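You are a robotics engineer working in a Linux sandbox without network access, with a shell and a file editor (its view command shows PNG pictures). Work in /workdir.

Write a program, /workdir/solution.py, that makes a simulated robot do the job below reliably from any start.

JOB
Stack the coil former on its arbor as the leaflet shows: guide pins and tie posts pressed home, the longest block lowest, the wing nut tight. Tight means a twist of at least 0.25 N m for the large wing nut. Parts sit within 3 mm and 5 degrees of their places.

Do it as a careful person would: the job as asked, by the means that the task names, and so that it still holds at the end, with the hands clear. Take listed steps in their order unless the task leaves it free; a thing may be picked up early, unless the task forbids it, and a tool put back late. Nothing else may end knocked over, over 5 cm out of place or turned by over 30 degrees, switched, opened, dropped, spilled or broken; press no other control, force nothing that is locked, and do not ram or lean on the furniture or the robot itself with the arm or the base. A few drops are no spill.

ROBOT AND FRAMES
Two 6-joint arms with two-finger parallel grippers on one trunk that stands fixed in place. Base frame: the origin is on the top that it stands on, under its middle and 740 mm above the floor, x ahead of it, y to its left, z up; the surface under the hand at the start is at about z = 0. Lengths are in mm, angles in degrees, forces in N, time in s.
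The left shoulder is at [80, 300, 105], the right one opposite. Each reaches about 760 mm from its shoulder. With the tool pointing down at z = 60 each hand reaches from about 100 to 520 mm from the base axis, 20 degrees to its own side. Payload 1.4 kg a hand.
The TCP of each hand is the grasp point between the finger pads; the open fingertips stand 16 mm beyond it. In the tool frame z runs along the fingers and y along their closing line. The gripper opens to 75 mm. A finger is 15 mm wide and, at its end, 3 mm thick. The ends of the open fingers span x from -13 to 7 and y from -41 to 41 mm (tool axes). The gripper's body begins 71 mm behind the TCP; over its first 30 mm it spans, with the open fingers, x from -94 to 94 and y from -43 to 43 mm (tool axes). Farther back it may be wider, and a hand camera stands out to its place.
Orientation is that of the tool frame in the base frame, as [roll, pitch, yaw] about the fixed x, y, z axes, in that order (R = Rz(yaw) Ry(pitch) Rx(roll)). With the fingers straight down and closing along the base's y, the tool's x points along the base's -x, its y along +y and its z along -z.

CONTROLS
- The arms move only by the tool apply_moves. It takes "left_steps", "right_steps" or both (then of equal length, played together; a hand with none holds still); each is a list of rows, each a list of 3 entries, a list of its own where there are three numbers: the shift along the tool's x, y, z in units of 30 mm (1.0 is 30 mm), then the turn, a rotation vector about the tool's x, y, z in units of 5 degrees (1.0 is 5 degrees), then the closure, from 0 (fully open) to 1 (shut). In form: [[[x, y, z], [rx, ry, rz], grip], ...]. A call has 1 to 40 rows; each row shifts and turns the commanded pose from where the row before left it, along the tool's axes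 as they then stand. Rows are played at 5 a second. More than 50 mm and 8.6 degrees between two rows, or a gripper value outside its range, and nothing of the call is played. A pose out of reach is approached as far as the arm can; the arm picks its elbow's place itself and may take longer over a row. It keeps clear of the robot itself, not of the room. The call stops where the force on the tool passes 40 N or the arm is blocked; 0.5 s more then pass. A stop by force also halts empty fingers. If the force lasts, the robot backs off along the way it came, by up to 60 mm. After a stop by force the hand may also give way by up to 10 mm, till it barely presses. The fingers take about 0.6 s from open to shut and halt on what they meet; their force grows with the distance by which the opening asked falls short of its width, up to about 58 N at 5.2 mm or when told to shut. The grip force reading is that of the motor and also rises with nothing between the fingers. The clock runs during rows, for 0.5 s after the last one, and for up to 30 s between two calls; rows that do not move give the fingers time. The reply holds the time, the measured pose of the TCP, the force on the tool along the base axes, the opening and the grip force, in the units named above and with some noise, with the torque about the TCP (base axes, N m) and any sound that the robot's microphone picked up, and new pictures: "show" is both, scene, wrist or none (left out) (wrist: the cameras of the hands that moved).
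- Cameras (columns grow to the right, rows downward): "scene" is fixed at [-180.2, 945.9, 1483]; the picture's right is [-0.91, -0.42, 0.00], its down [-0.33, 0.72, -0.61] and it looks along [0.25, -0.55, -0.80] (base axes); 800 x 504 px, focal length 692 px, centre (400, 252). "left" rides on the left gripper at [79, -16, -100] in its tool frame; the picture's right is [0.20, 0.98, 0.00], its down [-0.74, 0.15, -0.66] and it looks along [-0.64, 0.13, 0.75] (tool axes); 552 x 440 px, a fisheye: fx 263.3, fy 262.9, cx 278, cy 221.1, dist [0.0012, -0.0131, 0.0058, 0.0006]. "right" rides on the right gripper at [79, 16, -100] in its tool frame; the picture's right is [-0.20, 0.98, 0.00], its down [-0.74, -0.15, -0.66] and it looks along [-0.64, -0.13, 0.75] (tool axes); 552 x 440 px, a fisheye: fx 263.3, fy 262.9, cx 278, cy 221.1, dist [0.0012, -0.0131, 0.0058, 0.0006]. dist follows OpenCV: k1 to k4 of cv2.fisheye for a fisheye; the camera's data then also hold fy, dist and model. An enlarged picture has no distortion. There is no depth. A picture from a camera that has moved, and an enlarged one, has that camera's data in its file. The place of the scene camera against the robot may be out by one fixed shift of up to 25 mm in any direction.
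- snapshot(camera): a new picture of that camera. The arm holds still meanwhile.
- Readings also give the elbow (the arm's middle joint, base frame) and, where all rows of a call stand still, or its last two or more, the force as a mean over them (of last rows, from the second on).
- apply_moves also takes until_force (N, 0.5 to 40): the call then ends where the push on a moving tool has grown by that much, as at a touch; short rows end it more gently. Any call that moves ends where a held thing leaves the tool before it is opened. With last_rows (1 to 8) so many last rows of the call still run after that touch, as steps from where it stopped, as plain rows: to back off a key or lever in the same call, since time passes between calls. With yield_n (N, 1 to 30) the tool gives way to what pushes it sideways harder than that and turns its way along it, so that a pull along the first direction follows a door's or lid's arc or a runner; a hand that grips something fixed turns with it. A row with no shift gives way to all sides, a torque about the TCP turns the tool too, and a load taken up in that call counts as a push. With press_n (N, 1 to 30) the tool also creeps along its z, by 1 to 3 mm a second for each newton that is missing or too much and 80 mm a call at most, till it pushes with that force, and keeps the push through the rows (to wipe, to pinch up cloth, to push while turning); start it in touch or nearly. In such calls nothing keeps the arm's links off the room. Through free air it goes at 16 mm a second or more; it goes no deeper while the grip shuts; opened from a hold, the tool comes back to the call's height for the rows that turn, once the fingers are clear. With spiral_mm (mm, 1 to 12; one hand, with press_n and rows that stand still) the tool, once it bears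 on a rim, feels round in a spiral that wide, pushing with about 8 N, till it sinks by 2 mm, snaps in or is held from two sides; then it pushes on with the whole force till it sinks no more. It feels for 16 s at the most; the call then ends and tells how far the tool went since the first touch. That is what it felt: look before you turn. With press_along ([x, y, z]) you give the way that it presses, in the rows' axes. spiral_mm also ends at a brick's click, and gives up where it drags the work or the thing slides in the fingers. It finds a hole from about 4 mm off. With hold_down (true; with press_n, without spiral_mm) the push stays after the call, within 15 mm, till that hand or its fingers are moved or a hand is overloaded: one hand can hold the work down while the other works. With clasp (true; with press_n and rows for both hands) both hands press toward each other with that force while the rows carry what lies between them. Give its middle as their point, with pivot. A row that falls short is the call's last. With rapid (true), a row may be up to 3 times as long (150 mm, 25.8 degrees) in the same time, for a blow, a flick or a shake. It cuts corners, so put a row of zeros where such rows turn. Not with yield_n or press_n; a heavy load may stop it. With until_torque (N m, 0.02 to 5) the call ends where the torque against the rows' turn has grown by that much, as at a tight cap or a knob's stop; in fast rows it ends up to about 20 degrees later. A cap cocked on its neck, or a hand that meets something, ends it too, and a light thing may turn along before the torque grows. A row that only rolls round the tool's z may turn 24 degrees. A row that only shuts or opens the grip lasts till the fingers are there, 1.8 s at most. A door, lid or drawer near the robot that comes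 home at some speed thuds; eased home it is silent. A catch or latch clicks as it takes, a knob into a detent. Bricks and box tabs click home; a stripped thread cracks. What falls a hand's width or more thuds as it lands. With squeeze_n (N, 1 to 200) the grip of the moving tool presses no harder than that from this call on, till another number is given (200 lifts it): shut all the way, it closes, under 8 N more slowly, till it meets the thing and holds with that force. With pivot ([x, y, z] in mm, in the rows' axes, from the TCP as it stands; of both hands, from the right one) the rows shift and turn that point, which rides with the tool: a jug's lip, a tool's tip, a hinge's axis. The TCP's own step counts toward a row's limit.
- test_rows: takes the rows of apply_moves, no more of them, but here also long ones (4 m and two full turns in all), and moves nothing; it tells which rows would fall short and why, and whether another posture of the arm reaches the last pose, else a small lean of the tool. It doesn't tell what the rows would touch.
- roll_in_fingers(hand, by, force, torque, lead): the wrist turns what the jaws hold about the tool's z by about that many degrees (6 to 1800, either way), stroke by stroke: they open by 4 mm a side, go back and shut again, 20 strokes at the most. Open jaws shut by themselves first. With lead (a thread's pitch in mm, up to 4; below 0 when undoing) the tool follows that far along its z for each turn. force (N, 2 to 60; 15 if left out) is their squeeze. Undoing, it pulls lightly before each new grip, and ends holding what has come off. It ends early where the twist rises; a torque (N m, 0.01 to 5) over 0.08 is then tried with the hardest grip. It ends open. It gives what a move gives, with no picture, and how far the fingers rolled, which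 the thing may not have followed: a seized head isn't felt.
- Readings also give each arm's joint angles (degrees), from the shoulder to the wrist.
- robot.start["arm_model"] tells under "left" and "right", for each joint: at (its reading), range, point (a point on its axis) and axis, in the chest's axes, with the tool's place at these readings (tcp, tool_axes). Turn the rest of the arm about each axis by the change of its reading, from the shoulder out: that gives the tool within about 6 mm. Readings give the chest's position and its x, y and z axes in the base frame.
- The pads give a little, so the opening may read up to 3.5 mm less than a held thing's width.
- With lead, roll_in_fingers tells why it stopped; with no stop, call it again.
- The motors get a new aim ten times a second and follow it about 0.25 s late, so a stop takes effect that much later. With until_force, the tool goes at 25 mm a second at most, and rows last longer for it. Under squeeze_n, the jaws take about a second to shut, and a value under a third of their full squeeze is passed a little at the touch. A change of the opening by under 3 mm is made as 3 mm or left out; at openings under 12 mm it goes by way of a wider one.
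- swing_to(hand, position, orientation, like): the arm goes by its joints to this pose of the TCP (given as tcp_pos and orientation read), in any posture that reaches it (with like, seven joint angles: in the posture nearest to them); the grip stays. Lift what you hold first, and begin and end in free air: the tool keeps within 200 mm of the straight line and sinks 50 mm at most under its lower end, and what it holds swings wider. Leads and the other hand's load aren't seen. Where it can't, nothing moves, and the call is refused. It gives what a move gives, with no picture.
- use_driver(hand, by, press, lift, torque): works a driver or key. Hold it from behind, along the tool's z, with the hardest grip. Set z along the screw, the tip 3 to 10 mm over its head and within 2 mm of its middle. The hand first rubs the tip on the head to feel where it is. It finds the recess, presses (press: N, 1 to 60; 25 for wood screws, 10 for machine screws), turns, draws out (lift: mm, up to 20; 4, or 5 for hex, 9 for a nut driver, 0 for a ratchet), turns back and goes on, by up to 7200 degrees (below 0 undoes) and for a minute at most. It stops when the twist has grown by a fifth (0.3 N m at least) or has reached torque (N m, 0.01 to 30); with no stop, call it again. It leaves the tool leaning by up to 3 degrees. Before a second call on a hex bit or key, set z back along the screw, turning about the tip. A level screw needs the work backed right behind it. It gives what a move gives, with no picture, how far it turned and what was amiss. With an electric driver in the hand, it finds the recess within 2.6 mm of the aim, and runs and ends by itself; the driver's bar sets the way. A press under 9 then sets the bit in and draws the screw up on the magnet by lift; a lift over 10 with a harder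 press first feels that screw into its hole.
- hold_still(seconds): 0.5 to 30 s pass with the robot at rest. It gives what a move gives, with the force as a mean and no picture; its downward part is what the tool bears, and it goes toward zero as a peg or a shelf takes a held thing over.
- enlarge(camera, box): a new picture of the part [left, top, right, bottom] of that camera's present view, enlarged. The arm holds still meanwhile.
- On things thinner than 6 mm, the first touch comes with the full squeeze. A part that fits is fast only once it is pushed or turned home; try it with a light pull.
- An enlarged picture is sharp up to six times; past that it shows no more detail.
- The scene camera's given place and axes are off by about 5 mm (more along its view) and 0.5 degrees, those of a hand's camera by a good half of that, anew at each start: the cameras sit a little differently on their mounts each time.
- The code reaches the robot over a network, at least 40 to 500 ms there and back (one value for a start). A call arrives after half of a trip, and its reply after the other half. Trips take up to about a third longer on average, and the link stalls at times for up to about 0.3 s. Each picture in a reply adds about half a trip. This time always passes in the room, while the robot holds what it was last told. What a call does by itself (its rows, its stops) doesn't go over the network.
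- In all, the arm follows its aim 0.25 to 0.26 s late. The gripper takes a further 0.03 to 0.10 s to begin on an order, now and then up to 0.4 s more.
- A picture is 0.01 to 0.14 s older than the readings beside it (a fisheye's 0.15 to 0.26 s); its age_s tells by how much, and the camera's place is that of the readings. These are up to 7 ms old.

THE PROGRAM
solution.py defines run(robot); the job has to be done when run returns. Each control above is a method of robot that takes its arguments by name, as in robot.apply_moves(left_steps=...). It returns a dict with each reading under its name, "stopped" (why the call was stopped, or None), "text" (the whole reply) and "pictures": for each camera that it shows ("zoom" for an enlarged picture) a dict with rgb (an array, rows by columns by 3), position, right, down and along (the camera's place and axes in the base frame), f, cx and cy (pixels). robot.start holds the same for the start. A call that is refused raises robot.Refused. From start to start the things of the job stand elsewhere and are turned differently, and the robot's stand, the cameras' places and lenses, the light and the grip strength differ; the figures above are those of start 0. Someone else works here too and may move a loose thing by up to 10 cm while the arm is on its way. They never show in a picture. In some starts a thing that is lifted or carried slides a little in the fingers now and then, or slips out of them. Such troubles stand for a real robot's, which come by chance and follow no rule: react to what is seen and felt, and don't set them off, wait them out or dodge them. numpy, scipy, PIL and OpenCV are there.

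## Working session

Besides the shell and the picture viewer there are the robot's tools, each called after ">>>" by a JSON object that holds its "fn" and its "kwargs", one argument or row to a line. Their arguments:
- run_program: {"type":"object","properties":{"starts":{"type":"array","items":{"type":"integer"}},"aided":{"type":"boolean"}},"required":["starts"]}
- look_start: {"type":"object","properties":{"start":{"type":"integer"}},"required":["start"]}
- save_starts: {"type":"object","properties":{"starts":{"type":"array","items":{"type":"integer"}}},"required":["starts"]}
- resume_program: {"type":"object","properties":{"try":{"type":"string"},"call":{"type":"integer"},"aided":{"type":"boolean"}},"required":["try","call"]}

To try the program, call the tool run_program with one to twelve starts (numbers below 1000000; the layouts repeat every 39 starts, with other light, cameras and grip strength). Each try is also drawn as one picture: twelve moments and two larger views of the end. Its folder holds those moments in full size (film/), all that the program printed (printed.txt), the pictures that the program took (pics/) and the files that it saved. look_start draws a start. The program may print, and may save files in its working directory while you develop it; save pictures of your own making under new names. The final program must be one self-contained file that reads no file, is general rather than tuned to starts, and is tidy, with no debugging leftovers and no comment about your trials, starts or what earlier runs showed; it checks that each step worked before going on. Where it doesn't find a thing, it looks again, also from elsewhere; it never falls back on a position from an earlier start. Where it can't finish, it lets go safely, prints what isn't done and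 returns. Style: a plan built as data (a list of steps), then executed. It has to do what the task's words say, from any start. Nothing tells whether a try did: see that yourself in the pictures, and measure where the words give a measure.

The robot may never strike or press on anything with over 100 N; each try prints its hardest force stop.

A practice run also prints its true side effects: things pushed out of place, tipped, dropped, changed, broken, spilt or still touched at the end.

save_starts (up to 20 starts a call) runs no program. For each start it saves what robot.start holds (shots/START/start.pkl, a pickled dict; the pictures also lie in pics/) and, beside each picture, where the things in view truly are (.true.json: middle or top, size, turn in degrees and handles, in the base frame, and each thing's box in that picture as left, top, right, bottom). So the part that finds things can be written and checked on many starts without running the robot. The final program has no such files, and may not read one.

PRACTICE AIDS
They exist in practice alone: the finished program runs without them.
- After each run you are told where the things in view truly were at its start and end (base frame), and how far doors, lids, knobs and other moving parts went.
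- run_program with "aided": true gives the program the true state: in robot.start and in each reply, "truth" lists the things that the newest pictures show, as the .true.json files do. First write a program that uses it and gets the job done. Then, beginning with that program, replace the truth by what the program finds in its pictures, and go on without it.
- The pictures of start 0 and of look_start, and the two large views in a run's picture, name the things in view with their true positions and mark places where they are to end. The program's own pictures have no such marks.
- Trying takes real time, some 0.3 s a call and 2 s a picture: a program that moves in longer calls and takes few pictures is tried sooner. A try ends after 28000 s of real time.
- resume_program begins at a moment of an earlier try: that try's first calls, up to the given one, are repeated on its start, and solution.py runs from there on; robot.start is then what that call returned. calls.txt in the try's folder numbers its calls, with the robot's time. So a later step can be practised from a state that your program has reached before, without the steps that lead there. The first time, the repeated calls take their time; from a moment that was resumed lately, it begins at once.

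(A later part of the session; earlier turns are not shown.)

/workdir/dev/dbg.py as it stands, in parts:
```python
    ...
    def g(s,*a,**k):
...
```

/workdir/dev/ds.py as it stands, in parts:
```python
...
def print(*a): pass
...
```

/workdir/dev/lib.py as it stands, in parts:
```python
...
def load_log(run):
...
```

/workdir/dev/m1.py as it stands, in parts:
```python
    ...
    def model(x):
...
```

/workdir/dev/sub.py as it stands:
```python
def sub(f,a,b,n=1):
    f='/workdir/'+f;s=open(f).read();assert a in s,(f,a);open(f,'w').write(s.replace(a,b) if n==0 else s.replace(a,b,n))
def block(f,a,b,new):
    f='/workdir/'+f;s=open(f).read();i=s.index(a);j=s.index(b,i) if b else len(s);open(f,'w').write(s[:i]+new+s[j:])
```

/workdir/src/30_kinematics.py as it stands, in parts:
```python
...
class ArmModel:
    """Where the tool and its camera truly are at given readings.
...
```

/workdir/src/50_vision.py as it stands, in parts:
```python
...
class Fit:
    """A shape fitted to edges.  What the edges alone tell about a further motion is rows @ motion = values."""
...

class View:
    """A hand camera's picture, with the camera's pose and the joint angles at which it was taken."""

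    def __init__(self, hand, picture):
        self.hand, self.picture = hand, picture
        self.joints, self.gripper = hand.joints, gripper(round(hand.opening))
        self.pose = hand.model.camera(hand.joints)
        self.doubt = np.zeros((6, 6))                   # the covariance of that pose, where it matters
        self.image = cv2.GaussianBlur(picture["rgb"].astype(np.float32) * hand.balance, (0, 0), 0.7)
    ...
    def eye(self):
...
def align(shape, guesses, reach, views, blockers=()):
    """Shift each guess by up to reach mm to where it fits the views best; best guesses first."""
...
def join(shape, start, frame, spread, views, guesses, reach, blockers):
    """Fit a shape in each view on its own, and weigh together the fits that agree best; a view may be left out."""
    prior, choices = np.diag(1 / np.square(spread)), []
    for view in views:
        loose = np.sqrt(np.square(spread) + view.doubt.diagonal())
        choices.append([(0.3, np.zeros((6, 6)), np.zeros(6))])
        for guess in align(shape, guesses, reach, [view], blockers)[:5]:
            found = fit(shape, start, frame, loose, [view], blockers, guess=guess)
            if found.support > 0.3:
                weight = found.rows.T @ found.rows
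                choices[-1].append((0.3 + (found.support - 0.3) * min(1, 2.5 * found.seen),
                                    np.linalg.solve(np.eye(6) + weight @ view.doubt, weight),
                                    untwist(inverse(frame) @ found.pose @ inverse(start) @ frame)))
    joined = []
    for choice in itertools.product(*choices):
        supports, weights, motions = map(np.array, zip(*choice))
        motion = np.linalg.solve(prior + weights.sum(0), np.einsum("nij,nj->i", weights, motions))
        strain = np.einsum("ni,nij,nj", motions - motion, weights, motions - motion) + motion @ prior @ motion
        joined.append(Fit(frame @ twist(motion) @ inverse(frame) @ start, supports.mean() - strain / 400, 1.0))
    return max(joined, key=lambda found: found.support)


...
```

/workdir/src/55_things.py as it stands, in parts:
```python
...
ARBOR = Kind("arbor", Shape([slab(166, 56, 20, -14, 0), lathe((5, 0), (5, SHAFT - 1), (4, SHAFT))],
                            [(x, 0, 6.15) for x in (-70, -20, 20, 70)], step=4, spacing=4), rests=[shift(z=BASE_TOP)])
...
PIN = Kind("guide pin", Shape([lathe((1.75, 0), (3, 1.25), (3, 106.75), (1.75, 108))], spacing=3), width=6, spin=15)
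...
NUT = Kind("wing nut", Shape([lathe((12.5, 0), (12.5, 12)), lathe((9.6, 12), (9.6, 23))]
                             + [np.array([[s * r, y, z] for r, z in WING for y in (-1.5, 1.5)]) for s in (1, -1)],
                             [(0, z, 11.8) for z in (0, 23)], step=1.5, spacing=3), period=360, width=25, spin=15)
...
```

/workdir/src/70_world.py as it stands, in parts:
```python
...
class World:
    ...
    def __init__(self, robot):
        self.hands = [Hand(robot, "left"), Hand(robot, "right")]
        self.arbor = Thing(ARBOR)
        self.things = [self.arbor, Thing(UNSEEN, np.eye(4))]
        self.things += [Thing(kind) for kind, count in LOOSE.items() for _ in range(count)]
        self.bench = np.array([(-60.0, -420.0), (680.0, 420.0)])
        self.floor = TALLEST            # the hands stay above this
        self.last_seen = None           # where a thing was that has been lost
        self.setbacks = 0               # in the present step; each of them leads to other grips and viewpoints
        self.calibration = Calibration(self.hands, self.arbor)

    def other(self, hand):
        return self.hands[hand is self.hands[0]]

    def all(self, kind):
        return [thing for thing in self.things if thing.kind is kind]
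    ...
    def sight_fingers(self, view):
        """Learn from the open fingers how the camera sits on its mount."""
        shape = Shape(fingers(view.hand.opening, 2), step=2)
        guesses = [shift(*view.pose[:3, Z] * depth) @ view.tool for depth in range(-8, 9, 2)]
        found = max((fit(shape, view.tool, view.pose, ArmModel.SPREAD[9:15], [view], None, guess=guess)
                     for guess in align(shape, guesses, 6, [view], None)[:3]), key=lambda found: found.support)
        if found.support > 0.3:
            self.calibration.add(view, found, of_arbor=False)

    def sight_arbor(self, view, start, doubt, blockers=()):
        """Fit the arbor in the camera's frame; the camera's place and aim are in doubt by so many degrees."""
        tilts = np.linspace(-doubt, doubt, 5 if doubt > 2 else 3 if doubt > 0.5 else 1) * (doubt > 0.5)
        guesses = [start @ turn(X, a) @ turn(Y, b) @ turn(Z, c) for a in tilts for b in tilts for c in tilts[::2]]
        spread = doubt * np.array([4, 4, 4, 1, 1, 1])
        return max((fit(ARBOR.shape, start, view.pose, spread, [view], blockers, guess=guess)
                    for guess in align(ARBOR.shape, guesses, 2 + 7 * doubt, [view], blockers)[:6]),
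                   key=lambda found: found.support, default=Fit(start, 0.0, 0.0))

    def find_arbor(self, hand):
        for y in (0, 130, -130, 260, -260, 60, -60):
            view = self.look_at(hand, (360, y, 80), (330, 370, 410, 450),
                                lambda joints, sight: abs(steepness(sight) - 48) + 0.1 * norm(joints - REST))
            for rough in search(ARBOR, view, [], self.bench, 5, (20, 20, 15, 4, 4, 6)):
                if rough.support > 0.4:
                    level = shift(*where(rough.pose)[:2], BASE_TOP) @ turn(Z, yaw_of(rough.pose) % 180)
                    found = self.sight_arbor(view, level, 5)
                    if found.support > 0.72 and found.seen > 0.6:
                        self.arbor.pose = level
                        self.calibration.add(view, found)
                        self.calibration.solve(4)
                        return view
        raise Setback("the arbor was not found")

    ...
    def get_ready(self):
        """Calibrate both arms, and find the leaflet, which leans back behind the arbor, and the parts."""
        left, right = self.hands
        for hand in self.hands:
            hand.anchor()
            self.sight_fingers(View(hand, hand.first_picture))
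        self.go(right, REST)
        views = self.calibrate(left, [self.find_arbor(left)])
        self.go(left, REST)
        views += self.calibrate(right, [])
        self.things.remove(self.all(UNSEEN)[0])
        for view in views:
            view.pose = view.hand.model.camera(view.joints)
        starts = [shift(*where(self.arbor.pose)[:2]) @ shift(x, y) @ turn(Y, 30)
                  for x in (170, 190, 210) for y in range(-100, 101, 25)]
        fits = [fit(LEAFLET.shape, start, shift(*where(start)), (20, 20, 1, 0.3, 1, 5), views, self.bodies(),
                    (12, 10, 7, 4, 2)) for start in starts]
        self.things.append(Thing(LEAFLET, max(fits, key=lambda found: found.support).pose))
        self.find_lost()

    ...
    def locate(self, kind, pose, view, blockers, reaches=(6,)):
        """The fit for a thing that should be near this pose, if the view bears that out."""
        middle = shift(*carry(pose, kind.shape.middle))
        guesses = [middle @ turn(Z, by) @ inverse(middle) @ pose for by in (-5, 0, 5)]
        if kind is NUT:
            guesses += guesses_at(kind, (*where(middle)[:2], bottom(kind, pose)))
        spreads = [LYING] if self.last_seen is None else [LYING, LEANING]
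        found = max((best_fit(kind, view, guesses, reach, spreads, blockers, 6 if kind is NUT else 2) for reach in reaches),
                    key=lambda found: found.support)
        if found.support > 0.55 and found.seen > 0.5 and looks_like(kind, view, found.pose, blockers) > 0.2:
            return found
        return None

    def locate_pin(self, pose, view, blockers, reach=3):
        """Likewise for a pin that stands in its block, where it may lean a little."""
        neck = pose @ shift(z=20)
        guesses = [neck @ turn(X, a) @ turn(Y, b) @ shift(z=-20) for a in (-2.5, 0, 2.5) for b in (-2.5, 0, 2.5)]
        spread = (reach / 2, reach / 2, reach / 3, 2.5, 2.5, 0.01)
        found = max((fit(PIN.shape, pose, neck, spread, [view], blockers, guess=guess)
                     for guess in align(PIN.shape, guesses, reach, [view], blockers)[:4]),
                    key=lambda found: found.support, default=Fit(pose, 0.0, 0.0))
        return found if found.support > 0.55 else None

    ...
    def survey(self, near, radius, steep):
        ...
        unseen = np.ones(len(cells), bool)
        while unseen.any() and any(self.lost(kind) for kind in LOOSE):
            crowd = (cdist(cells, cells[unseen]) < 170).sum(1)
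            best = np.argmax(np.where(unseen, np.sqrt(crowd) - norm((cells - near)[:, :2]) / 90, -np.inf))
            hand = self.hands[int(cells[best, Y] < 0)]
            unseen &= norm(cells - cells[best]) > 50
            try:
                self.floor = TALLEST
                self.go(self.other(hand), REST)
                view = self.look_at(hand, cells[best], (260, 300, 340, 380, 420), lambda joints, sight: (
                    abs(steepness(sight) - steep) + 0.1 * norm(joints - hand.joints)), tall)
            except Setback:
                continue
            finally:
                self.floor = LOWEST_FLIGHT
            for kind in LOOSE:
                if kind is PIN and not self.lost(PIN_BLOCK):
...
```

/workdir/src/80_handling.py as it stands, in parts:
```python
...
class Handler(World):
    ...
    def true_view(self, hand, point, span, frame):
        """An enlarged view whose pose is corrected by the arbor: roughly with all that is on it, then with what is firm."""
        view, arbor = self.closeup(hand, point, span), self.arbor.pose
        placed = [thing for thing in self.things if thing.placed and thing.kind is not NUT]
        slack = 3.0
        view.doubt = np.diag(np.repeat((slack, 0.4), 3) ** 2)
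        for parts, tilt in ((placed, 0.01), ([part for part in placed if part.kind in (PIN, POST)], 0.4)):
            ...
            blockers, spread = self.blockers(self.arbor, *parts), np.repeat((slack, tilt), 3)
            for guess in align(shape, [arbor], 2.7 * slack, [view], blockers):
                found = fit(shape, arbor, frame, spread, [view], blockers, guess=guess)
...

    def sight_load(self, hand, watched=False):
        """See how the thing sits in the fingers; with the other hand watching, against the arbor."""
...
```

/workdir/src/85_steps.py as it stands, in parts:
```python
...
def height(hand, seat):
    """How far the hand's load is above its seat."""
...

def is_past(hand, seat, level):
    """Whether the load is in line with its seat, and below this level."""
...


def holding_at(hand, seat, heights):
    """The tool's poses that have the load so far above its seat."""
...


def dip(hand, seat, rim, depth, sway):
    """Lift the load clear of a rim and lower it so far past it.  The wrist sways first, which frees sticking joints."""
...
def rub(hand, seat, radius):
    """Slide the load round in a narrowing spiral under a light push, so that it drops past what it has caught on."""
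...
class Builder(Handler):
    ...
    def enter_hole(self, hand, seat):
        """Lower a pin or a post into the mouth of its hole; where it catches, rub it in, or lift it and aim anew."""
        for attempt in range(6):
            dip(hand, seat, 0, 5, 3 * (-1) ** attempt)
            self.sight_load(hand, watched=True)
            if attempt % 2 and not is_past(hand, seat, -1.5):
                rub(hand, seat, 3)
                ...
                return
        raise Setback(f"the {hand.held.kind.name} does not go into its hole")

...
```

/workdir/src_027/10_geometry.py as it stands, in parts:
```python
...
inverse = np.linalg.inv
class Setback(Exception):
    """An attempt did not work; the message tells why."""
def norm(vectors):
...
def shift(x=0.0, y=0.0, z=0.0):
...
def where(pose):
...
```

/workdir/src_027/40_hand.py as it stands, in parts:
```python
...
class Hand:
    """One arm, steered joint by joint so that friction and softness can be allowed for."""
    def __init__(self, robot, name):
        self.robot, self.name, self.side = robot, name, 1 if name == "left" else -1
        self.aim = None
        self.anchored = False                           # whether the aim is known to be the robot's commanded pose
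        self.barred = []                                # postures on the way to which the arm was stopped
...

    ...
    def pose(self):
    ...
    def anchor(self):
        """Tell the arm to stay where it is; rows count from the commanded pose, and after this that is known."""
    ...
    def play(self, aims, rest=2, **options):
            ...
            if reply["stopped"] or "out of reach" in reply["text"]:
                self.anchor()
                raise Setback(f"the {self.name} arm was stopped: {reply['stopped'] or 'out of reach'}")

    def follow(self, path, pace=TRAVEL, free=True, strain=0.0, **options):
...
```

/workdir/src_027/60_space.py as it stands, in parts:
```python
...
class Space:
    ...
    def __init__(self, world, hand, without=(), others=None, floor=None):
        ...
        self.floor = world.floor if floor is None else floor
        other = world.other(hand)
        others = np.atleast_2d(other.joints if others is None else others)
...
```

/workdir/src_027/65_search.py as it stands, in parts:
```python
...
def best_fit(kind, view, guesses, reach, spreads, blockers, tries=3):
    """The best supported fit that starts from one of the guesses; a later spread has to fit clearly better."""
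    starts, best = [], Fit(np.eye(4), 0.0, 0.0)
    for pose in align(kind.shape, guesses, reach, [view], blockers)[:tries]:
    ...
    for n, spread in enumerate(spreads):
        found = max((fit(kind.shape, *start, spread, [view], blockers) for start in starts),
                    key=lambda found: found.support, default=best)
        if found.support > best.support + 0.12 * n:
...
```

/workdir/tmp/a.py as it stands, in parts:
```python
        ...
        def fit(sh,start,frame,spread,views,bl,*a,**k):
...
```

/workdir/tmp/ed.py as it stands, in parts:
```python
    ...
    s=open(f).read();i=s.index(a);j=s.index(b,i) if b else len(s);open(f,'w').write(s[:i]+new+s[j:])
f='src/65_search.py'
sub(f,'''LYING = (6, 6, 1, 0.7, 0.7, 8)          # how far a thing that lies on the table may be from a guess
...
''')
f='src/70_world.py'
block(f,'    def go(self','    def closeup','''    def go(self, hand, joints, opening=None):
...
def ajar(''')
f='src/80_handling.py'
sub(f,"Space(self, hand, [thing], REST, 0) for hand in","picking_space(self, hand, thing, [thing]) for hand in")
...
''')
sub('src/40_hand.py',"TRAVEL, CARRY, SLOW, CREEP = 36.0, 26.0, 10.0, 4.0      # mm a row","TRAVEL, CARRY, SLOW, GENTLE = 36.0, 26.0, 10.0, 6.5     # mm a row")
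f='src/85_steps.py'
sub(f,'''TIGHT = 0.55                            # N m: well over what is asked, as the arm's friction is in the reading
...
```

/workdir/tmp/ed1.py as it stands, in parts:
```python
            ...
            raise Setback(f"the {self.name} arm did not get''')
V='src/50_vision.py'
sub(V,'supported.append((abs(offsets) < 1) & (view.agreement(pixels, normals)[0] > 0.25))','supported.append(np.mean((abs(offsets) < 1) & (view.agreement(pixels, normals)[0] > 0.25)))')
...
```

View /workdir/tmp/s.png

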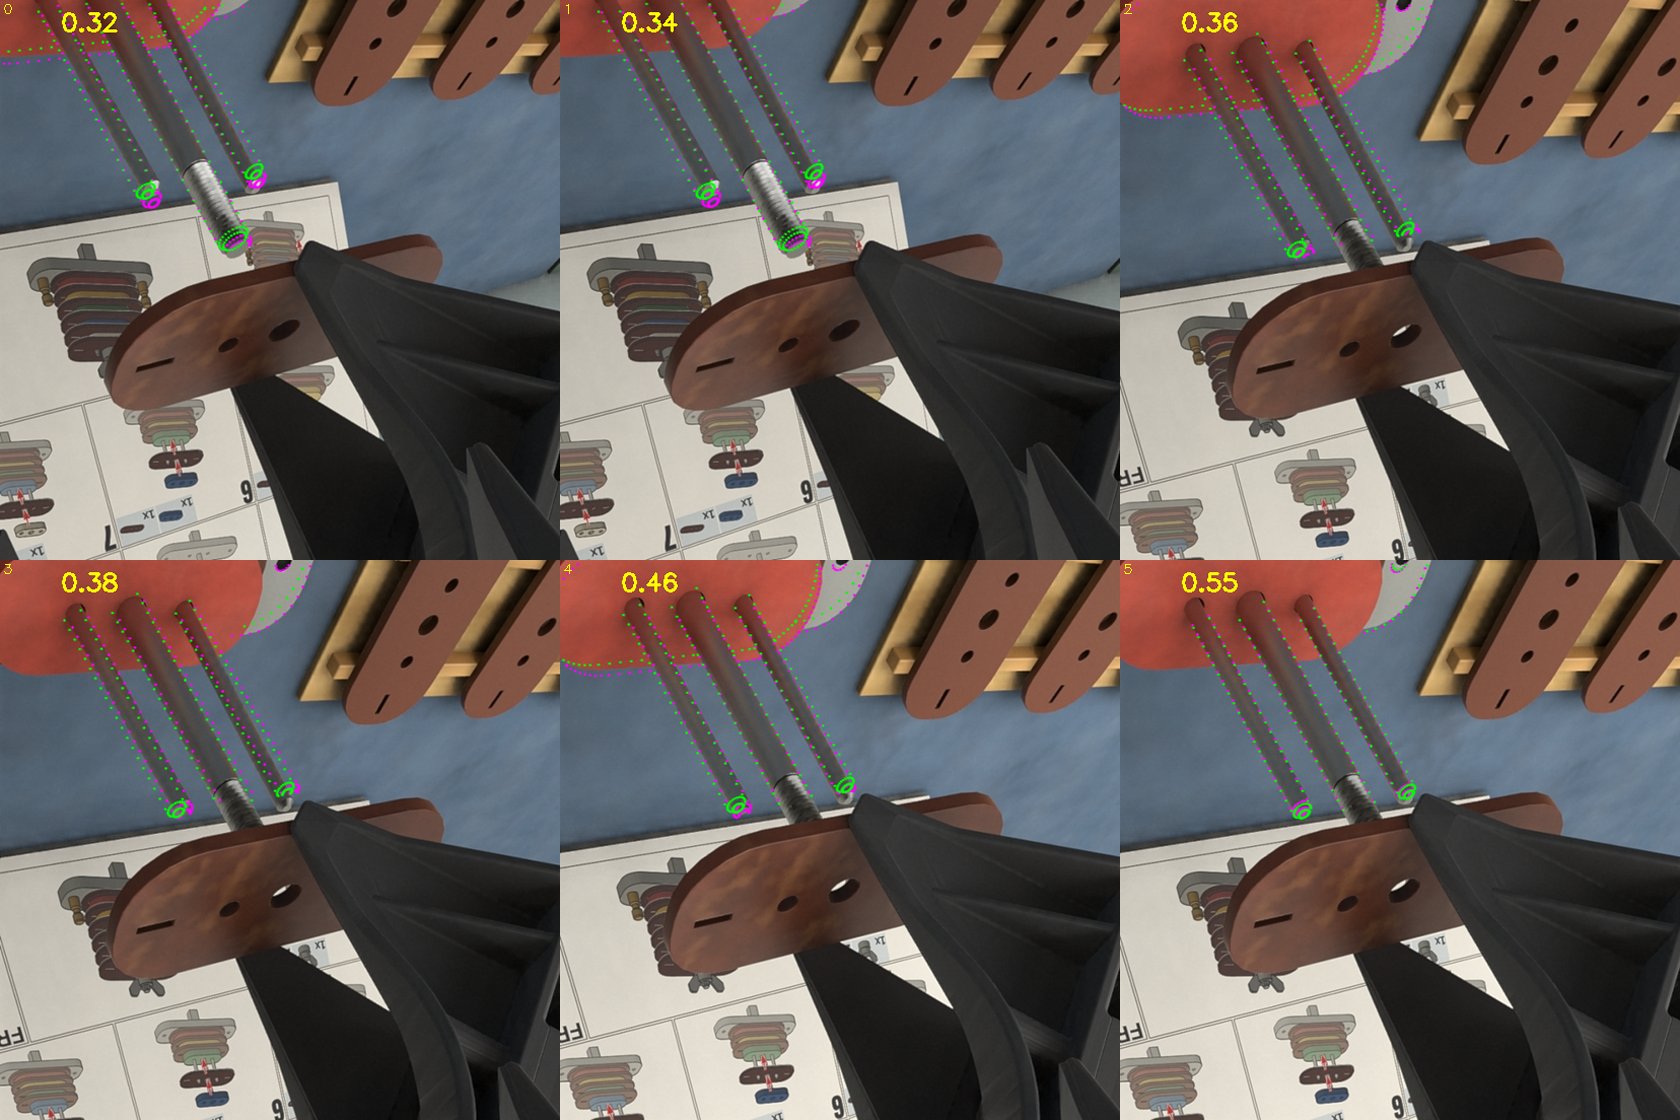

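```bash
cd /workdir && export OMP_NUM_THREADS=1 && cat > tmp/e.py <<'E'
exec(open('dev/sub.py').read())
sub('src/80_handling.py','''        slack = 3.0
        view.doubt''','''        slack, depths = 3.5, (0, -9, 9)
        view.doubt''')
block('src/80_handling.py','''            for guess in align(shape, [arbor], 2.7''','''        return view
''','''            guesses = align(shape, shift(*np.outer(view.pose[:3, Z], depths)) @ arbor, 2.7 * slack, [view], blockers)
            found = best_of(fit(shape, arbor, frame, spread, [view], blockers, guess=guess) for guess in guesses)
            if found.support > 0.4:
                correction, slack, depths = arbor @ inverse(found.pose), 0.8, (0,)
                view.pose = correction @ view.pose
                view.doubt = inverse(found.rows.T @ found.rows + np.diag(1 / spread ** 2)) + 0.3 ** 2 * np.eye(6)
                hand.model.offset = hand.model.offset + where(correction @ frame - frame)
''')
sub('src/50_vision.py','''class View:''','''def best_of(fits):
    return max(fits, key=lambda found: found.support, default=Fit(np.eye(4), 0.0, 0.0))


class View:''')
sub('src/50_vision.py','''    return max(joined, key=lambda found: found.support)''','''    return best_of(joined)''')
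sub('src/65_search.py','''    starts, best = [], Fit(np.eye(4), 0.0, 0.0)''','''    starts, best = [], best_of([])''')
sub('src/65_search.py','''        found = max((fit(kind.shape, *start, spread, [view], blockers) for start in starts),
                    key=lambda found: found.support, default=best)''','''        found = best_of(fit(kind.shape, *start, spread, [view], blockers) for start in starts)''')
sub('src/70_world.py','''        found = max((fit(shape, view.tool, view.pose, ArmModel.SPREAD[9:15], [view], None, guess=guess)
                     for guess in align(shape, guesses, 6, [view], None)[:3]), key=lambda found: found.support)''','''        found = best_of(fit(shape, view.tool, view.pose, ArmModel.SPREAD[9:15], [view], None, guess=guess)
                        for guess in align(shape, guesses, 6, [view], None)[:3])''')
sub('src/70_world.py','''        return max((fit(ARBOR.shape, start, view.pose, spread, [view], blockers, guess=guess)
                    for guess in align(ARBOR.shape, guesses, 2 + 7 * doubt, [view], blockers)[:6]),
                   key=lambda found: found.support, default=Fit(start, 0.0, 0.0))''','''        return best_of(fit(ARBOR.shape, start, view.pose, spread, [view], blockers, guess=guess)
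                       for guess in align(ARBOR.shape, guesses, 2 + 7 * doubt, [view], blockers)[:6])''')
sub('src/70_world.py','''max(fits, key=lambda found: found.support).pose''','''best_of(fits).pose''')
sub('src/70_world.py','''        found = max((best_fit(kind, view, guesses, reach, spreads, blockers, 6 if kind is NUT else 2) for reach in reaches),
                    key=lambda found: found.support)''','''        found = best_of(best_fit(kind, view, guesses, reach, spreads, blockers, 6 if kind is NUT else 2) for reach in reaches)''')
sub('src/70_world.py','''        found = max((fit(PIN.shape, pose, neck, spread, [view], blockers, guess=guess)
                     for guess in align(PIN.shape, guesses, reach, [view], blockers)[:4]),
                    key=lambda found: found.support, default=Fit(pose, 0.0, 0.0))''','''        found = best_of(fit(PIN.shape, pose, neck, spread, [view], blockers, guess=guess)
                        for guess in align(PIN.shape, guesses, reach, [view], blockers)[:4])''')
sub('src/80_handling.py','''max(fits, key=lambda found: found.support)''','''best_of(fits)''')
# both hands are anchored after a stop
sub('src/40_hand.py','''        self.aim = None
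''','''        self.partner = None
        self.aim = None
''')
sub('src/40_hand.py','''                self.anchor()
                raise Setback(f"the {self.name} arm was stopped''','''                self.anchor()
                self.partner.anchor()                   # a stop resets the commanded pose of both arms
                raise Setback(f"the {self.name} arm was stopped''')
sub('src/70_world.py','''        self.hands = [Hand(robot, "left"), Hand(robot, "right")]
''','''        self.hands = left, right = Hand(robot, "left"), Hand(robot, "right")
        left.partner, right.partner = right, left
''')
sub('src/70_world.py','''    def other(self, hand):
        return self.hands[hand is self.hands[0]]

''','')
import glob,re
for f in glob.glob('src/*.py'):
    s=open(f).read();s=s.replace('self.other(hand)','hand.partner').replace('world.other(hand)','hand.partner');open(f,'w').write(s)
block('src/85_steps.py','''            if attempt % 2 and not is_past''','''        raise Setback(f"the {hand.held.kind.name} does not go into''','''            level, aside = height(hand, seat), norm(where(inverse(seat) @ hand.load)[:2])
            if hand.snapped or level < -1.5 and aside < 1.3:
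                return
            if aside < 2 or attempt % 2:
                rub(hand, seat, 3)
                if hand.snapped or height(hand, seat) < min(level - 2, -2.5):
                    return
''')
block('src/85_steps.py','def is_past','def holding_at','')
E
python3 tmp/e.py; grep -n "other(" src/*.py dev/*.py; python3 tmp/a.py; cat > tmp/b.py <<'E'
# readings-based sinking in rubs of pins/posts
exec(open('/workdir/dev/lib.py').read())
for f in sorted(glob.glob('runs/02[4-7]*/notes.txt')):
    run=f.split('/')[1];ls=open(f).read().splitlines();L=load_log(run)
    for i,l in enumerate(ls[:-1]):
        if ' rub' in l and ' load' in ls[i-1] and ' load' in ls[i+1]:
            n=int(l.split()[0]);g=lambda s:np.array(s.split('at [')[1].split(']')[0].split(),float)
            a,b=g(ls[i-1]),g(ls[i+1])
            if norm(a[:2])>3: continue
            nm='left' if 'left_steps' in L[n+1][1] else 'right';m=int(ls[i+1].split()[0])-2
            print(run,n,a[:3],b[:3],ls[i-1].split(' w ')[1][:4],'read dz',round(L[m][2][nm+'_tcp_pos'][2]-L[n-2][2][nm+'_tcp_pos'][2],1),ls[i+2].split()[2:4])
E
python3 tmp/b.py
```

```text
dev/e10.py:17:    w.go(w.other(h),REST);h.grip(66)
dev/e5.py:10:    def other(s,h): return s.hands[h is s.hands[0]]
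dev/e9.py:16:    h.push(h.pose,(0,0,0),where(p.seat));print(0,rel(w,h),h.force);w.let_go(h);w.closeup(w.other(h),carry(p.seat,(0,0,50)),150);mark(w,'end')
024_start185 97 [-1.4 -1.4 -0.4] [ 0.2  0.3 -2.9] 5.0  read dz -2.1 ['HEARD', 'snap']
024_start185 128 [ 1.  -1.7 -0.3] [-0.   0.1 -5.7] 5.0  read dz -2.8 ['HEARD', 'snap']
024_start185 214 [  0.2   1.7 119.8] [  0.6  -0.3 105.5] 43.3 read dz -14.9 ['load', '0.93']
024_start185 306 [  2.3   0.8 119.8] [  2.8  -0.5 119.4] 39.2 read dz -1.1 ['rub', '5']
024_start185 311 [  2.8  -0.5 119.4] [  2.2  -1.1 119.3] 39.2 read dz -0.1 ['load', '0.63']
024_start185 322 [  1.2  -0.7 119.6] [  1.7  -1.  119.6] 39.2 read dz -0.6 ['rub', '5']
024_start185 327 [  1.7  -1.  119.6] [  0.1  -0.2 108.8] 39.2 read dz -11.2 ['load', '0.92']
024_start185 376 [  1.   -0.5 116.4] [ 0.1 -0.1 98.5] 55.0 read dz -17.5 ['load', '0.76']
024_start185 423 [  1.   -0.3 120.2] [  0.1   0.4 106.6] 35.0 read dz -14.1 ['load', '0.91']
024_start186 77 [ 1.4  0.3 -0.4] [-0.  -0.1 -4.5] 5.0  read dz -3.7 ['HEARD', 'snap']
024_start186 107 [ 0.   1.  -1.1] [-0.2 -0.  -3.7] 5.0  read dz -1.8 ['HEARD', 'snap']
024_start186 139 [  0.9  -0.5 119.5] [ -0.8  -0.4 102. ] 55.1 read dz -16.8 ['load', '0.74']
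024_start186 232 [ -0.3  -1.2 119.6] [ -0.6  -0.5 100.3] 55.1 read dz -18.8 ['load', '0.71']
024_start186 319 [  2.4  -1.  119.8] [  0.7  -1.5 119.9] 55.1 read dz -0.4 ['rub', '5']
024_start186 324 [  0.7  -1.5 119.9] [ -0.   -1.  119.4] 55.1 read dz -0.4 ['load', '0.69']
024_start186 335 [  1.3  -0.  120. ] [-0.5 -0.6 97.4] 55.1 read dz -22.5 ['load', '0.73']
024_start186 434 [  1.1   0.8 119.8] [ -1.1  -1.1 119.8] 55.1 read dz -0.6 ['rub', '5']
024_start186 438 [ -1.1  -1.1 119.8] [ -0.6  -0.4 101.1] 55.1 read dz -18.2 ['load', '0.71']
024_start187 91 [-1.2 -0.  -0.9] [ 0.  -0.  -4.7] 4.9  read dz -3.0 ['HEARD', 'snap']
024_start187 120 [-0.8 -1.  -0.5] [ 0.1  0.2 -3.8] 4.9  read dz -2.5 ['HEARD', 'snap']
024_start187 644 [  1.8  -1.4 119.7] [  0.   -1.4 119.8] 54.9 read dz -0.3 ['rub', '5']
024_start187 649 [  0.   -1.4 119.8] [-0.8 -0.  97.2] 54.9 read dz -21.7 ['load', '0.62']
024_start187 704 [ 0.8  0.4 95.4] [-0.7  0.  89.6] 39.2 read dz -5.4 ['seated', '0.91']
024_start187 784 [  1.4  -1.1 121.7] [ -1.4   1.  122.2] 35.3 read dz 0.4 ['Setback:', 'the']
024_start188 82 [ 1.5 -0.  -0.4] [-0.1 -0.  -4.1] 4.9  read dz -3.2 ['HEARD', 'snap']
024_start188 138 [  0.6  -0.5 119. ] [ -0.9   0.3 114.7] 54.7 read dz -4.4 ['load', '0.75']
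024_start188 149 [-0.6 -0.4 96.6] [-0.5 -0.5 93.2] 54.7 read dz -3.6 ['HEARD', 'thud']
024_start188 229 [ -1.1   1.  118.4] [ -1.2   0.1 114.6] 54.7 read dz -3.8 ['load', '0.75']
024_start188 241 [ 0.5  0.4 97.1] [-0.4 -0.5 93.5] 54.7 read dz -4.1 ['seated', '0.96']
024_start188 279 [  2.6   0.1 120.3] [ -0.4   0.2 104.5] 39.1 read dz -15.1 ['load', '0.84']
024_start188 323 [  0.4   0.7 119.4] [ -0.9   1.2 114.6] 54.9 read dz -4.3 ['rub', '5']
024_start188 327 [ -0.9   1.2 114.6] [ -0.7  -0.2 111.3] 54.9 read dz -3.9 ['load', '0.77']
024_start188 338 [ 0.4  0.6 96.4] [-0.5 -0.4 92.8] 54.9 read dz -3.9 ['seated', '0.96']
024_start188 375 [ -1.6   0.4 119.7] [  0.3   0.3 100.3] 34.9 read dz -19.1 ['load', '0.84']
024_start188 435 [ 0.8  0.4 94.3] [-0.2  0.1 87.9] 55.1 read dz -6.6 ['seated', '0.83']
024_start188 495 [ 1.2  0.1 94.7] [ 0.2  0.2 87.8] 31.0 read dz -7.0 ['seated', '0.97']
024_start188 717 [ 2.3 -1.5 -0.5] [ 0.8 -1.2 -3.8] 11.5 read dz -3.1 ['Setback:', 'the']
024_start188 746 [ 0.2 -2.  -0.6] [-2.2 -1.3 -0.6] 11.5 read dz 0.0 ['rub', '5']
024_start188 751 [-2.2 -1.3 -0.6] [-2.6 -0.  -9.2] 11.5 read dz -8.4 ['Setback:', 'the']
024_start188 792 [ -1.7  -0.3 -20. ] [-15.   -5.9 -24.5] 11.5 read dz -0.6 ['load', '0.37']
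024_start188 819 [ -2.1  -0.4 -11.7] [-11.5 -12.5 -35.5] 11.5 read dz -18.5 ['rub', '5']
024_start190 71 [ 0.5 -0.2 -1.2] [-0.1  0.1 -1.4] 4.9  read dz -1.3 ['rub', '5']
024_start190 75 [-0.1  0.1 -1.4] [ 0.3  0.1 -3.4] 4.9  read dz -0.3 ['HEARD', 'snap']
024_start190 106 [-0.   0.5 -1.2] [-0.1  0.2 -3.2] 4.9  read dz -1.5 ['HEARD', 'snap']
024_start190 219 [ -1.    2.3 119.1] [ -1.1   2.4 119.3] 54.9 read dz 0.1 ['load', '0.51']
024_start190 235 [ -1.9   1.9 119.2] [ -2.5   1.8 119.4] 54.9 read dz 0.4 ['load', '0.55']
024_start190 251 [ -1.1   1.4 119.3] [ -2.5   1.7 119.2] 54.9 read dz 0.1 ['load', '0.53']
024_start190 291 [ -1.6   2.2 118.9] [ -2.5   2.2 119. ] 54.9 read dz -0.1 ['load', '0.7']
024_start190 307 [ -2.4   1.6 119. ] [ -1.7   2.2 119. ] 54.9 read dz 0.2 ['load', '0.7']
024_start190 363 [ -0.9   1.9 119.9] [ -2.3   1.6 119.9] 54.9 read dz 0.2 ['load', '0.53']
024_start190 380 [ -1.2   1.5 119.9] [ -2.4   1.4 119.9] 54.9 read dz -0.2 ['load', '0.48']
024_start190 413 [ -1.6   2.2 119.9] [ -3.7   2.3 120. ] 54.9 read dz 0.2 ['Setback:', 'the']
024_start190 432 [ -2.2   1.  119.2] [ -1.1   1.4 119.3] 54.9 read dz 1.1 ['rub', '5']
024_start190 436 [ -1.1   1.4 119.3] [ -3.8   1.1 119.2] 54.9 read dz -0.1 ['load', '0.57']
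024_start190 468 [ -1.8   2.4 119.4] [ -3.8   4.5 119.3] 54.9 read dz -0.3 ['load', '0.57']
024_start190 503 [ -2.4   0.7 119.2] [ -0.3   2.7 119. ] 54.9 read dz 0.5 ['rub', '5']
024_start190 508 [ -0.3   2.7 119. ] [ -2.6   4.  119. ] 54.9 read dz 0.1 ['load', '0.61']
024_start190 540 [ -0.1   2.9 119.1] [ -3.6   3.4 119.2] 54.9 read dz 0.3 ['load', '0.6']
024_start190 605 [ -2.3  -0.5 119.4] [ -1.    2.7 119.3] 54.9 read dz -0.8 ['rub', '5']
024_start190 610 [ -1.    2.7 119.3] [ -3.1   4.5 119.3] 54.9 read dz 0.3 ['load', '0.58']
024_start190 658 [ -1.1   2.7 119.4] [ -4.    4.2 119.2] 54.9 read dz 0.2 ['Setback:', 'the']
024_start190 682 [ -0.6   2.8 119.2] [ -3.7   5.1 119.1] 54.9 read dz -0.1 ['load', '0.56']
024_start190 709 [ -2.3   1.9 119.2] [  0.    3.3 119.4] 54.9 read dz -0.2 ['rub', '5']
024_start190 770 [ -1.1   2.5 119.8] [ -2.4   3.5 119.4] 54.9 read dz 0.1 ['load', '0.54']
024_start190 787 [ -0.7   2.4 119.3] [ -4.2   3.8 119.7] 54.9 read dz -0.2 ['load', '0.59']
024_start190 803 [ -0.6   2.4 119.5] [ -3.3   3.8 119.4] 54.9 read dz 0.2 ['Setback:', 'the']
024_start191 82 [-0.1 -0.3 -1.1] [ 0.1  0.1 -3.1] 5.0  read dz -1.6 ['HEARD', 'snap']
024_start191 142 [  0.3   0.7 116.3] [-0.1  0.3 96.4] 54.9 read dz -20.5 ['load', '0.75']
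024_start191 190 [ -0.8  -0.1 117. ] [-0.4  0.1 99.5] 43.0 read dz -17.7 ['load', '0.87']
024_start191 239 [  2.3   0.8 120.1] [  0.2   0.1 103. ] 54.9 read dz -17.8 ['load', '0.72']
024_start191 423 [ -0.2   0.2 117.1] [ 0.  -1.3 99.8] 55.0 read dz -18.1 ['load', '0.54']
024_start191 504 [ -1.1   1.1 120.6] [ -0.6  -0.1 100.8] 54.9 read dz -19.2 ['load', '0.65']
024_start191 544 [ -0.4  -0.3 116.8] [-0.3 -1.2 99.2] 27.0 read dz -17.8 ['load', '0.78']
024_start191 584 [ -0.7  -0.1 119. ] [-0.8  0.1 97.9] 54.9 read dz -20.2 ['load', '0.61']
024_start191 623 [ 0.7 -0.3 -1.1] [ 0.7 -0.2 -8.3] 11.4 read dz -6.2 ['HEARD', 'snap']
024_start192 73 [ 0.2 -0.4 -1.4] [-0.3 -0.3 -3. ] 4.8  read dz -1.3 ['HEARD', 'snap']
024_start192 131 [ -0.1   2.5 119.8] [-0.1  0.7 96.2] 55.1 read dz -24.2 ['load', '0.77']
024_start192 215 [  0.5   0.3 119.2] [-0.   0.1 92.4] 55.1 read dz -26.9 ['load', '0.73']
024_start192 227 [ 0.6 -0.6 94.9] [-0.6 -0.  74.3] 55.1 read dz -20.4 ['seated', '0.93']
024_start192 307 [  0.    2.5 120.9] [-0.7 -0.4 93.3] 55.1 read dz -26.9 ['load', '0.8']
024_start192 353 [  1.    1.3 112.3] [-0.6  0.5 99. ] 35.1 read dz -12.4 ['load', '0.93']
024_start192 398 [ -0.6   0.  119.4] [-0.1  0.5 97.1] 55.1 read dz -22.3 ['load', '0.72']
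024_start192 477 [  1.1   1.4 120.7] [ 0.2 -0.3 93.4] 55.1 read dz -27.2 ['load', '0.78']
024_start192 539 [  1.9  -0.3 115.5] [ 0.2 -0.7 94.5] 27.0 read dz -21.7 ['load', '0.85']
024_start192 551 [ 0.6  0.7 95.8] [-0.7  0.4 75.8] 27.0 read dz -18.3 ['seated', '0.95']
024_start192 707 [-1.3 -0.5 -1.5] [-1.7 -4.6 -5.5] 11.5 read dz -4.4 ['rub', '5']
024_start192 724 [-1.5 -0.  -2.2] [ 8.5 -1.7 -0.4] 11.5 read dz 0.6 ['rub', '5']
024_start192 759 [-1.7 -2.  -2. ] [-1.3 -3.5 -0.8] 11.5 read dz 1.2 ['Setback:', 'the']
024_start193 79 [ 0.8  0.3 -0.9] [-0.2 -0.1 -3.5] 4.8  read dz -2.0 ['HEARD', 'snap']
024_start193 236 [ -0.5  -0.1 116.9] [ 0.5  0.1 97.4] 55.1 read dz -19.6 ['load', '0.7']
024_start193 279 [  0.9   1.4 115.2] [ 0.7  1.  98.3] 39.2 read dz -17.6 ['load', '0.84']
024_start194 137 [-0.4 -1.9  0.4] [ 0.1  0.  -3.1] 4.8  read dz -3.3 ['HEARD', 'snap']
024_start194 172 [-1.1  0.7 -1.1] [ 0.1  0.2 -5.2] 4.8  read dz -2.2 ['HEARD', 'snap']
024_start194 239 [ 0.5  0.2 97.7] [-0.2 -0.3 97.7] 55.0 read dz 0.1 ['rub', '5']
024_start194 244 [-0.2 -0.3 97.7] [ 0.4 -0.3 97.6] 55.0 read dz -0.3 ['load', '0.65']
024_start194 255 [ 0.5 -0.2 97.5] [-0.6  0.6 97.6] 55.0 read dz 0.0 ['rub', '5']
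024_start194 260 [-0.6  0.6 97.6] [ 0.3 -0.3 97.5] 55.0 read dz -0.2 ['load', '0.69']
024_start194 271 [-0.6  0.8 97.7] [-0.5 -0.3 97.7] 55.0 read dz -0.2 ['rub', '5']
024_start194 276 [-0.5 -0.3 97.7] [ 0.2 -0.4 97.5] 55.0 read dz -0.4 ['load', '0.7']
024_start194 366 [  1.    0.8 119.9] [ -0.8  -0.5 105.9] 54.9 read dz -13.9 ['load', '0.7']
024_start194 514 [  1.   -1.5 119.9] [  0.7  -0.3 110.6] 35.3 read dz -9.0 ['load', '0.84']
024_start194 618 [  1.2  -1.  113.5] [ -0.2  -0.2 100.5] 31.1 read dz -12.5 ['load', '0.74']
024_start194 660 [  1.2  -0.1 119.5] [  1.9  -0.7 119.5] 54.9 read dz 0.0 ['rub', '5']
024_start194 665 [  1.9  -0.7 119.5] [ -0.2   0.5 110.4] 54.9 read dz -9.2 ['load', '0.67']
024_start195 108 [ 0.6  1.3 -2.1] [ 0.2 -0.2 -4.9] 4.6  read dz -2.5 ['HEARD', 'snap']
024_start195 153 [  0.7  -0.2 119.5] [ -0.7   0.6 103. ] 55.1 read dz -16.8 ['load', '0.6']
024_start195 280 [ -1.3   0.8 117.7] [ -0.6   1.1 101.6] 38.9 read dz -15.4 ['rub', '5']
024_start195 285 [ -0.6   1.1 101.6] [-1.   0.7 88. ] 38.9 read dz -13.9 ['load', '0.86']
024_start195 328 [ -0.   0. 116.] [-0.1 -0.7 95.4] 54.8 read dz -20.3 ['load', '0.71']
024_start195 339 [ 0.5 -0.8 94.7] [ 0.5 -1.5 91.8] 54.8 read dz -3.3 ['rub', '5']
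024_start195 344 [ 0.5 -1.5 91.8] [ 0.2 -1.2 73.3] 54.8 read dz -17.6 ['seated', '0.77']
024_start195 383 [  1.1   1.1 101. ] [ 1.1  0.1 90.5] 35.1 read dz -10.1 ['load', '0.81']
027_start208 97 [-0.5 -0.2 -0.9] [ 0.3  0.1 -3.5] 4.8  read dz -2.0 ['HEARD', 'snap']
027_start210 166 [ 0.4  0.4 -1.3] [ 0.  -0.1 -4.9] 4.5  read dz -2.8 ['HEARD', 'snap']
027_start210 275 [ 1.   0.3 -1. ] [ 0.6  0.2 -8.2] 11.4 read dz -6.9 ['HEARD', 'snap']
027_start213 455 [ 0.5 -0.4 -1.4] [ 0.4  0.1 -8.5] 11.7 read dz -6.6 ['HEARD', 'snap']
027_start218 136 [-0.4 -0.9 -1.1] [-0.1  0.1 -4.6] 4.8  read dz -3.0 ['HEARD', 'snap']
027_start219 75 [-1.4  0.4 -0.2] [ 0.2  0.  -3. ] 5.2  read dz -1.7 ['HEARD', 'snap']
027_start222 426 [-1.5 -1.1 -0.1] [-3.4 -4.2  0.8] 11.5 read dz 1.6 ['dip', '0']
027_start224 210 [ 0.6  0.4 -1. ] [ 0.2 -0.2 -8.6] 11.5 read dz -7.1 ['HEARD', 'snap']
027_start225 95 [ 0.6 -0.  -0.7] [-0.2  0.  -1.5] 5.0  read dz -1.6 ['HEARD', 'snap']
027_start225 219 [ 1.  -0.7 -1.3] [-0.3  0.  -8.4] 11.7 read dz -6.1 ['HEARD', 'snap']
027_start226 242 [ 1.7 -1.7  4.9] [-0.6  4.1  2.8] 11.3 read dz 0.7 ['dip', '0']
027_start226 303 [1.8 2.  1.3] [-1.3  0.5  1.3] 11.4 read dz 0.5 ['Setback:', 'the']
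027_start226 329 [ 0.9  0.6 -1.2] [ 0.  -0.  -8.6] 11.9 read dz -6.6 ['HEARD', 'snap']
027_start227 108 [ 0.2  0.2 -1.2] [-0.2  0.1 -3.4] 4.4  read dz -2.4 ['HEARD', 'snap']
027_start230 99 [-0.4 -0.3 -1.3] [ 0.1  0.1 -4.2] 4.8  read dz -2.4 ['HEARD', 'snap']
027_start230 204 [ 0.8 -1.  -1.3] [-0.7  0.6 -8.7] 11.5 read dz -6.4 ['Setback:', 'the']
027_start230 221 [ 0.3 -0.8 -0. ] [-1.2  0.7 -7.1] 11.5 read dz -7.2 ['dip', '0']
027_start230 232 [ 0.6 -0.3 -1.1] [-0.7  3.5 -7. ] 11.5 read dz -6.1 ['dip', '0']
```

View /workdir/tmp/s.png

```text
The path /workdir/tmp/s.png does not exist. Please provide a valid path.
```

```bash
cd /workdir && export OMP_NUM_THREADS=1 && cat > tmp/e.py <<'E'
exec(open('dev/sub.py').read())
block('src/85_steps.py','''        for attempt in range(6):
            dip(hand, seat, 0''','''        raise Setback(f"the {hand.held.kind.name} does not go into''','''        def is_seen_inside():
            self.sight_load(hand, watched=True)
            return height(hand, seat) < -1.5 and off_centre(hand, seat) < 1.3

        for attempt in range(6):
            dip(hand, seat, 0, 5, 3 * (-1) ** attempt)
            if hand.snapped or is_seen_inside():
                return
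            level = height(hand, seat)
            if off_centre(hand, seat) < 2 or attempt % 2:
                rub(hand, seat, 3)
                if hand.snapped or height(hand, seat) < level - 4.5 or is_seen_inside():
                    return
''')
sub('src/85_steps.py','def holding_at','''def off_centre(hand, seat):
    return norm(where(inverse(seat) @ hand.load)[:2])


def holding_at''')
E
python3 tmp/e.py; python3 tmp/a.py
```

```text
(no output)
```

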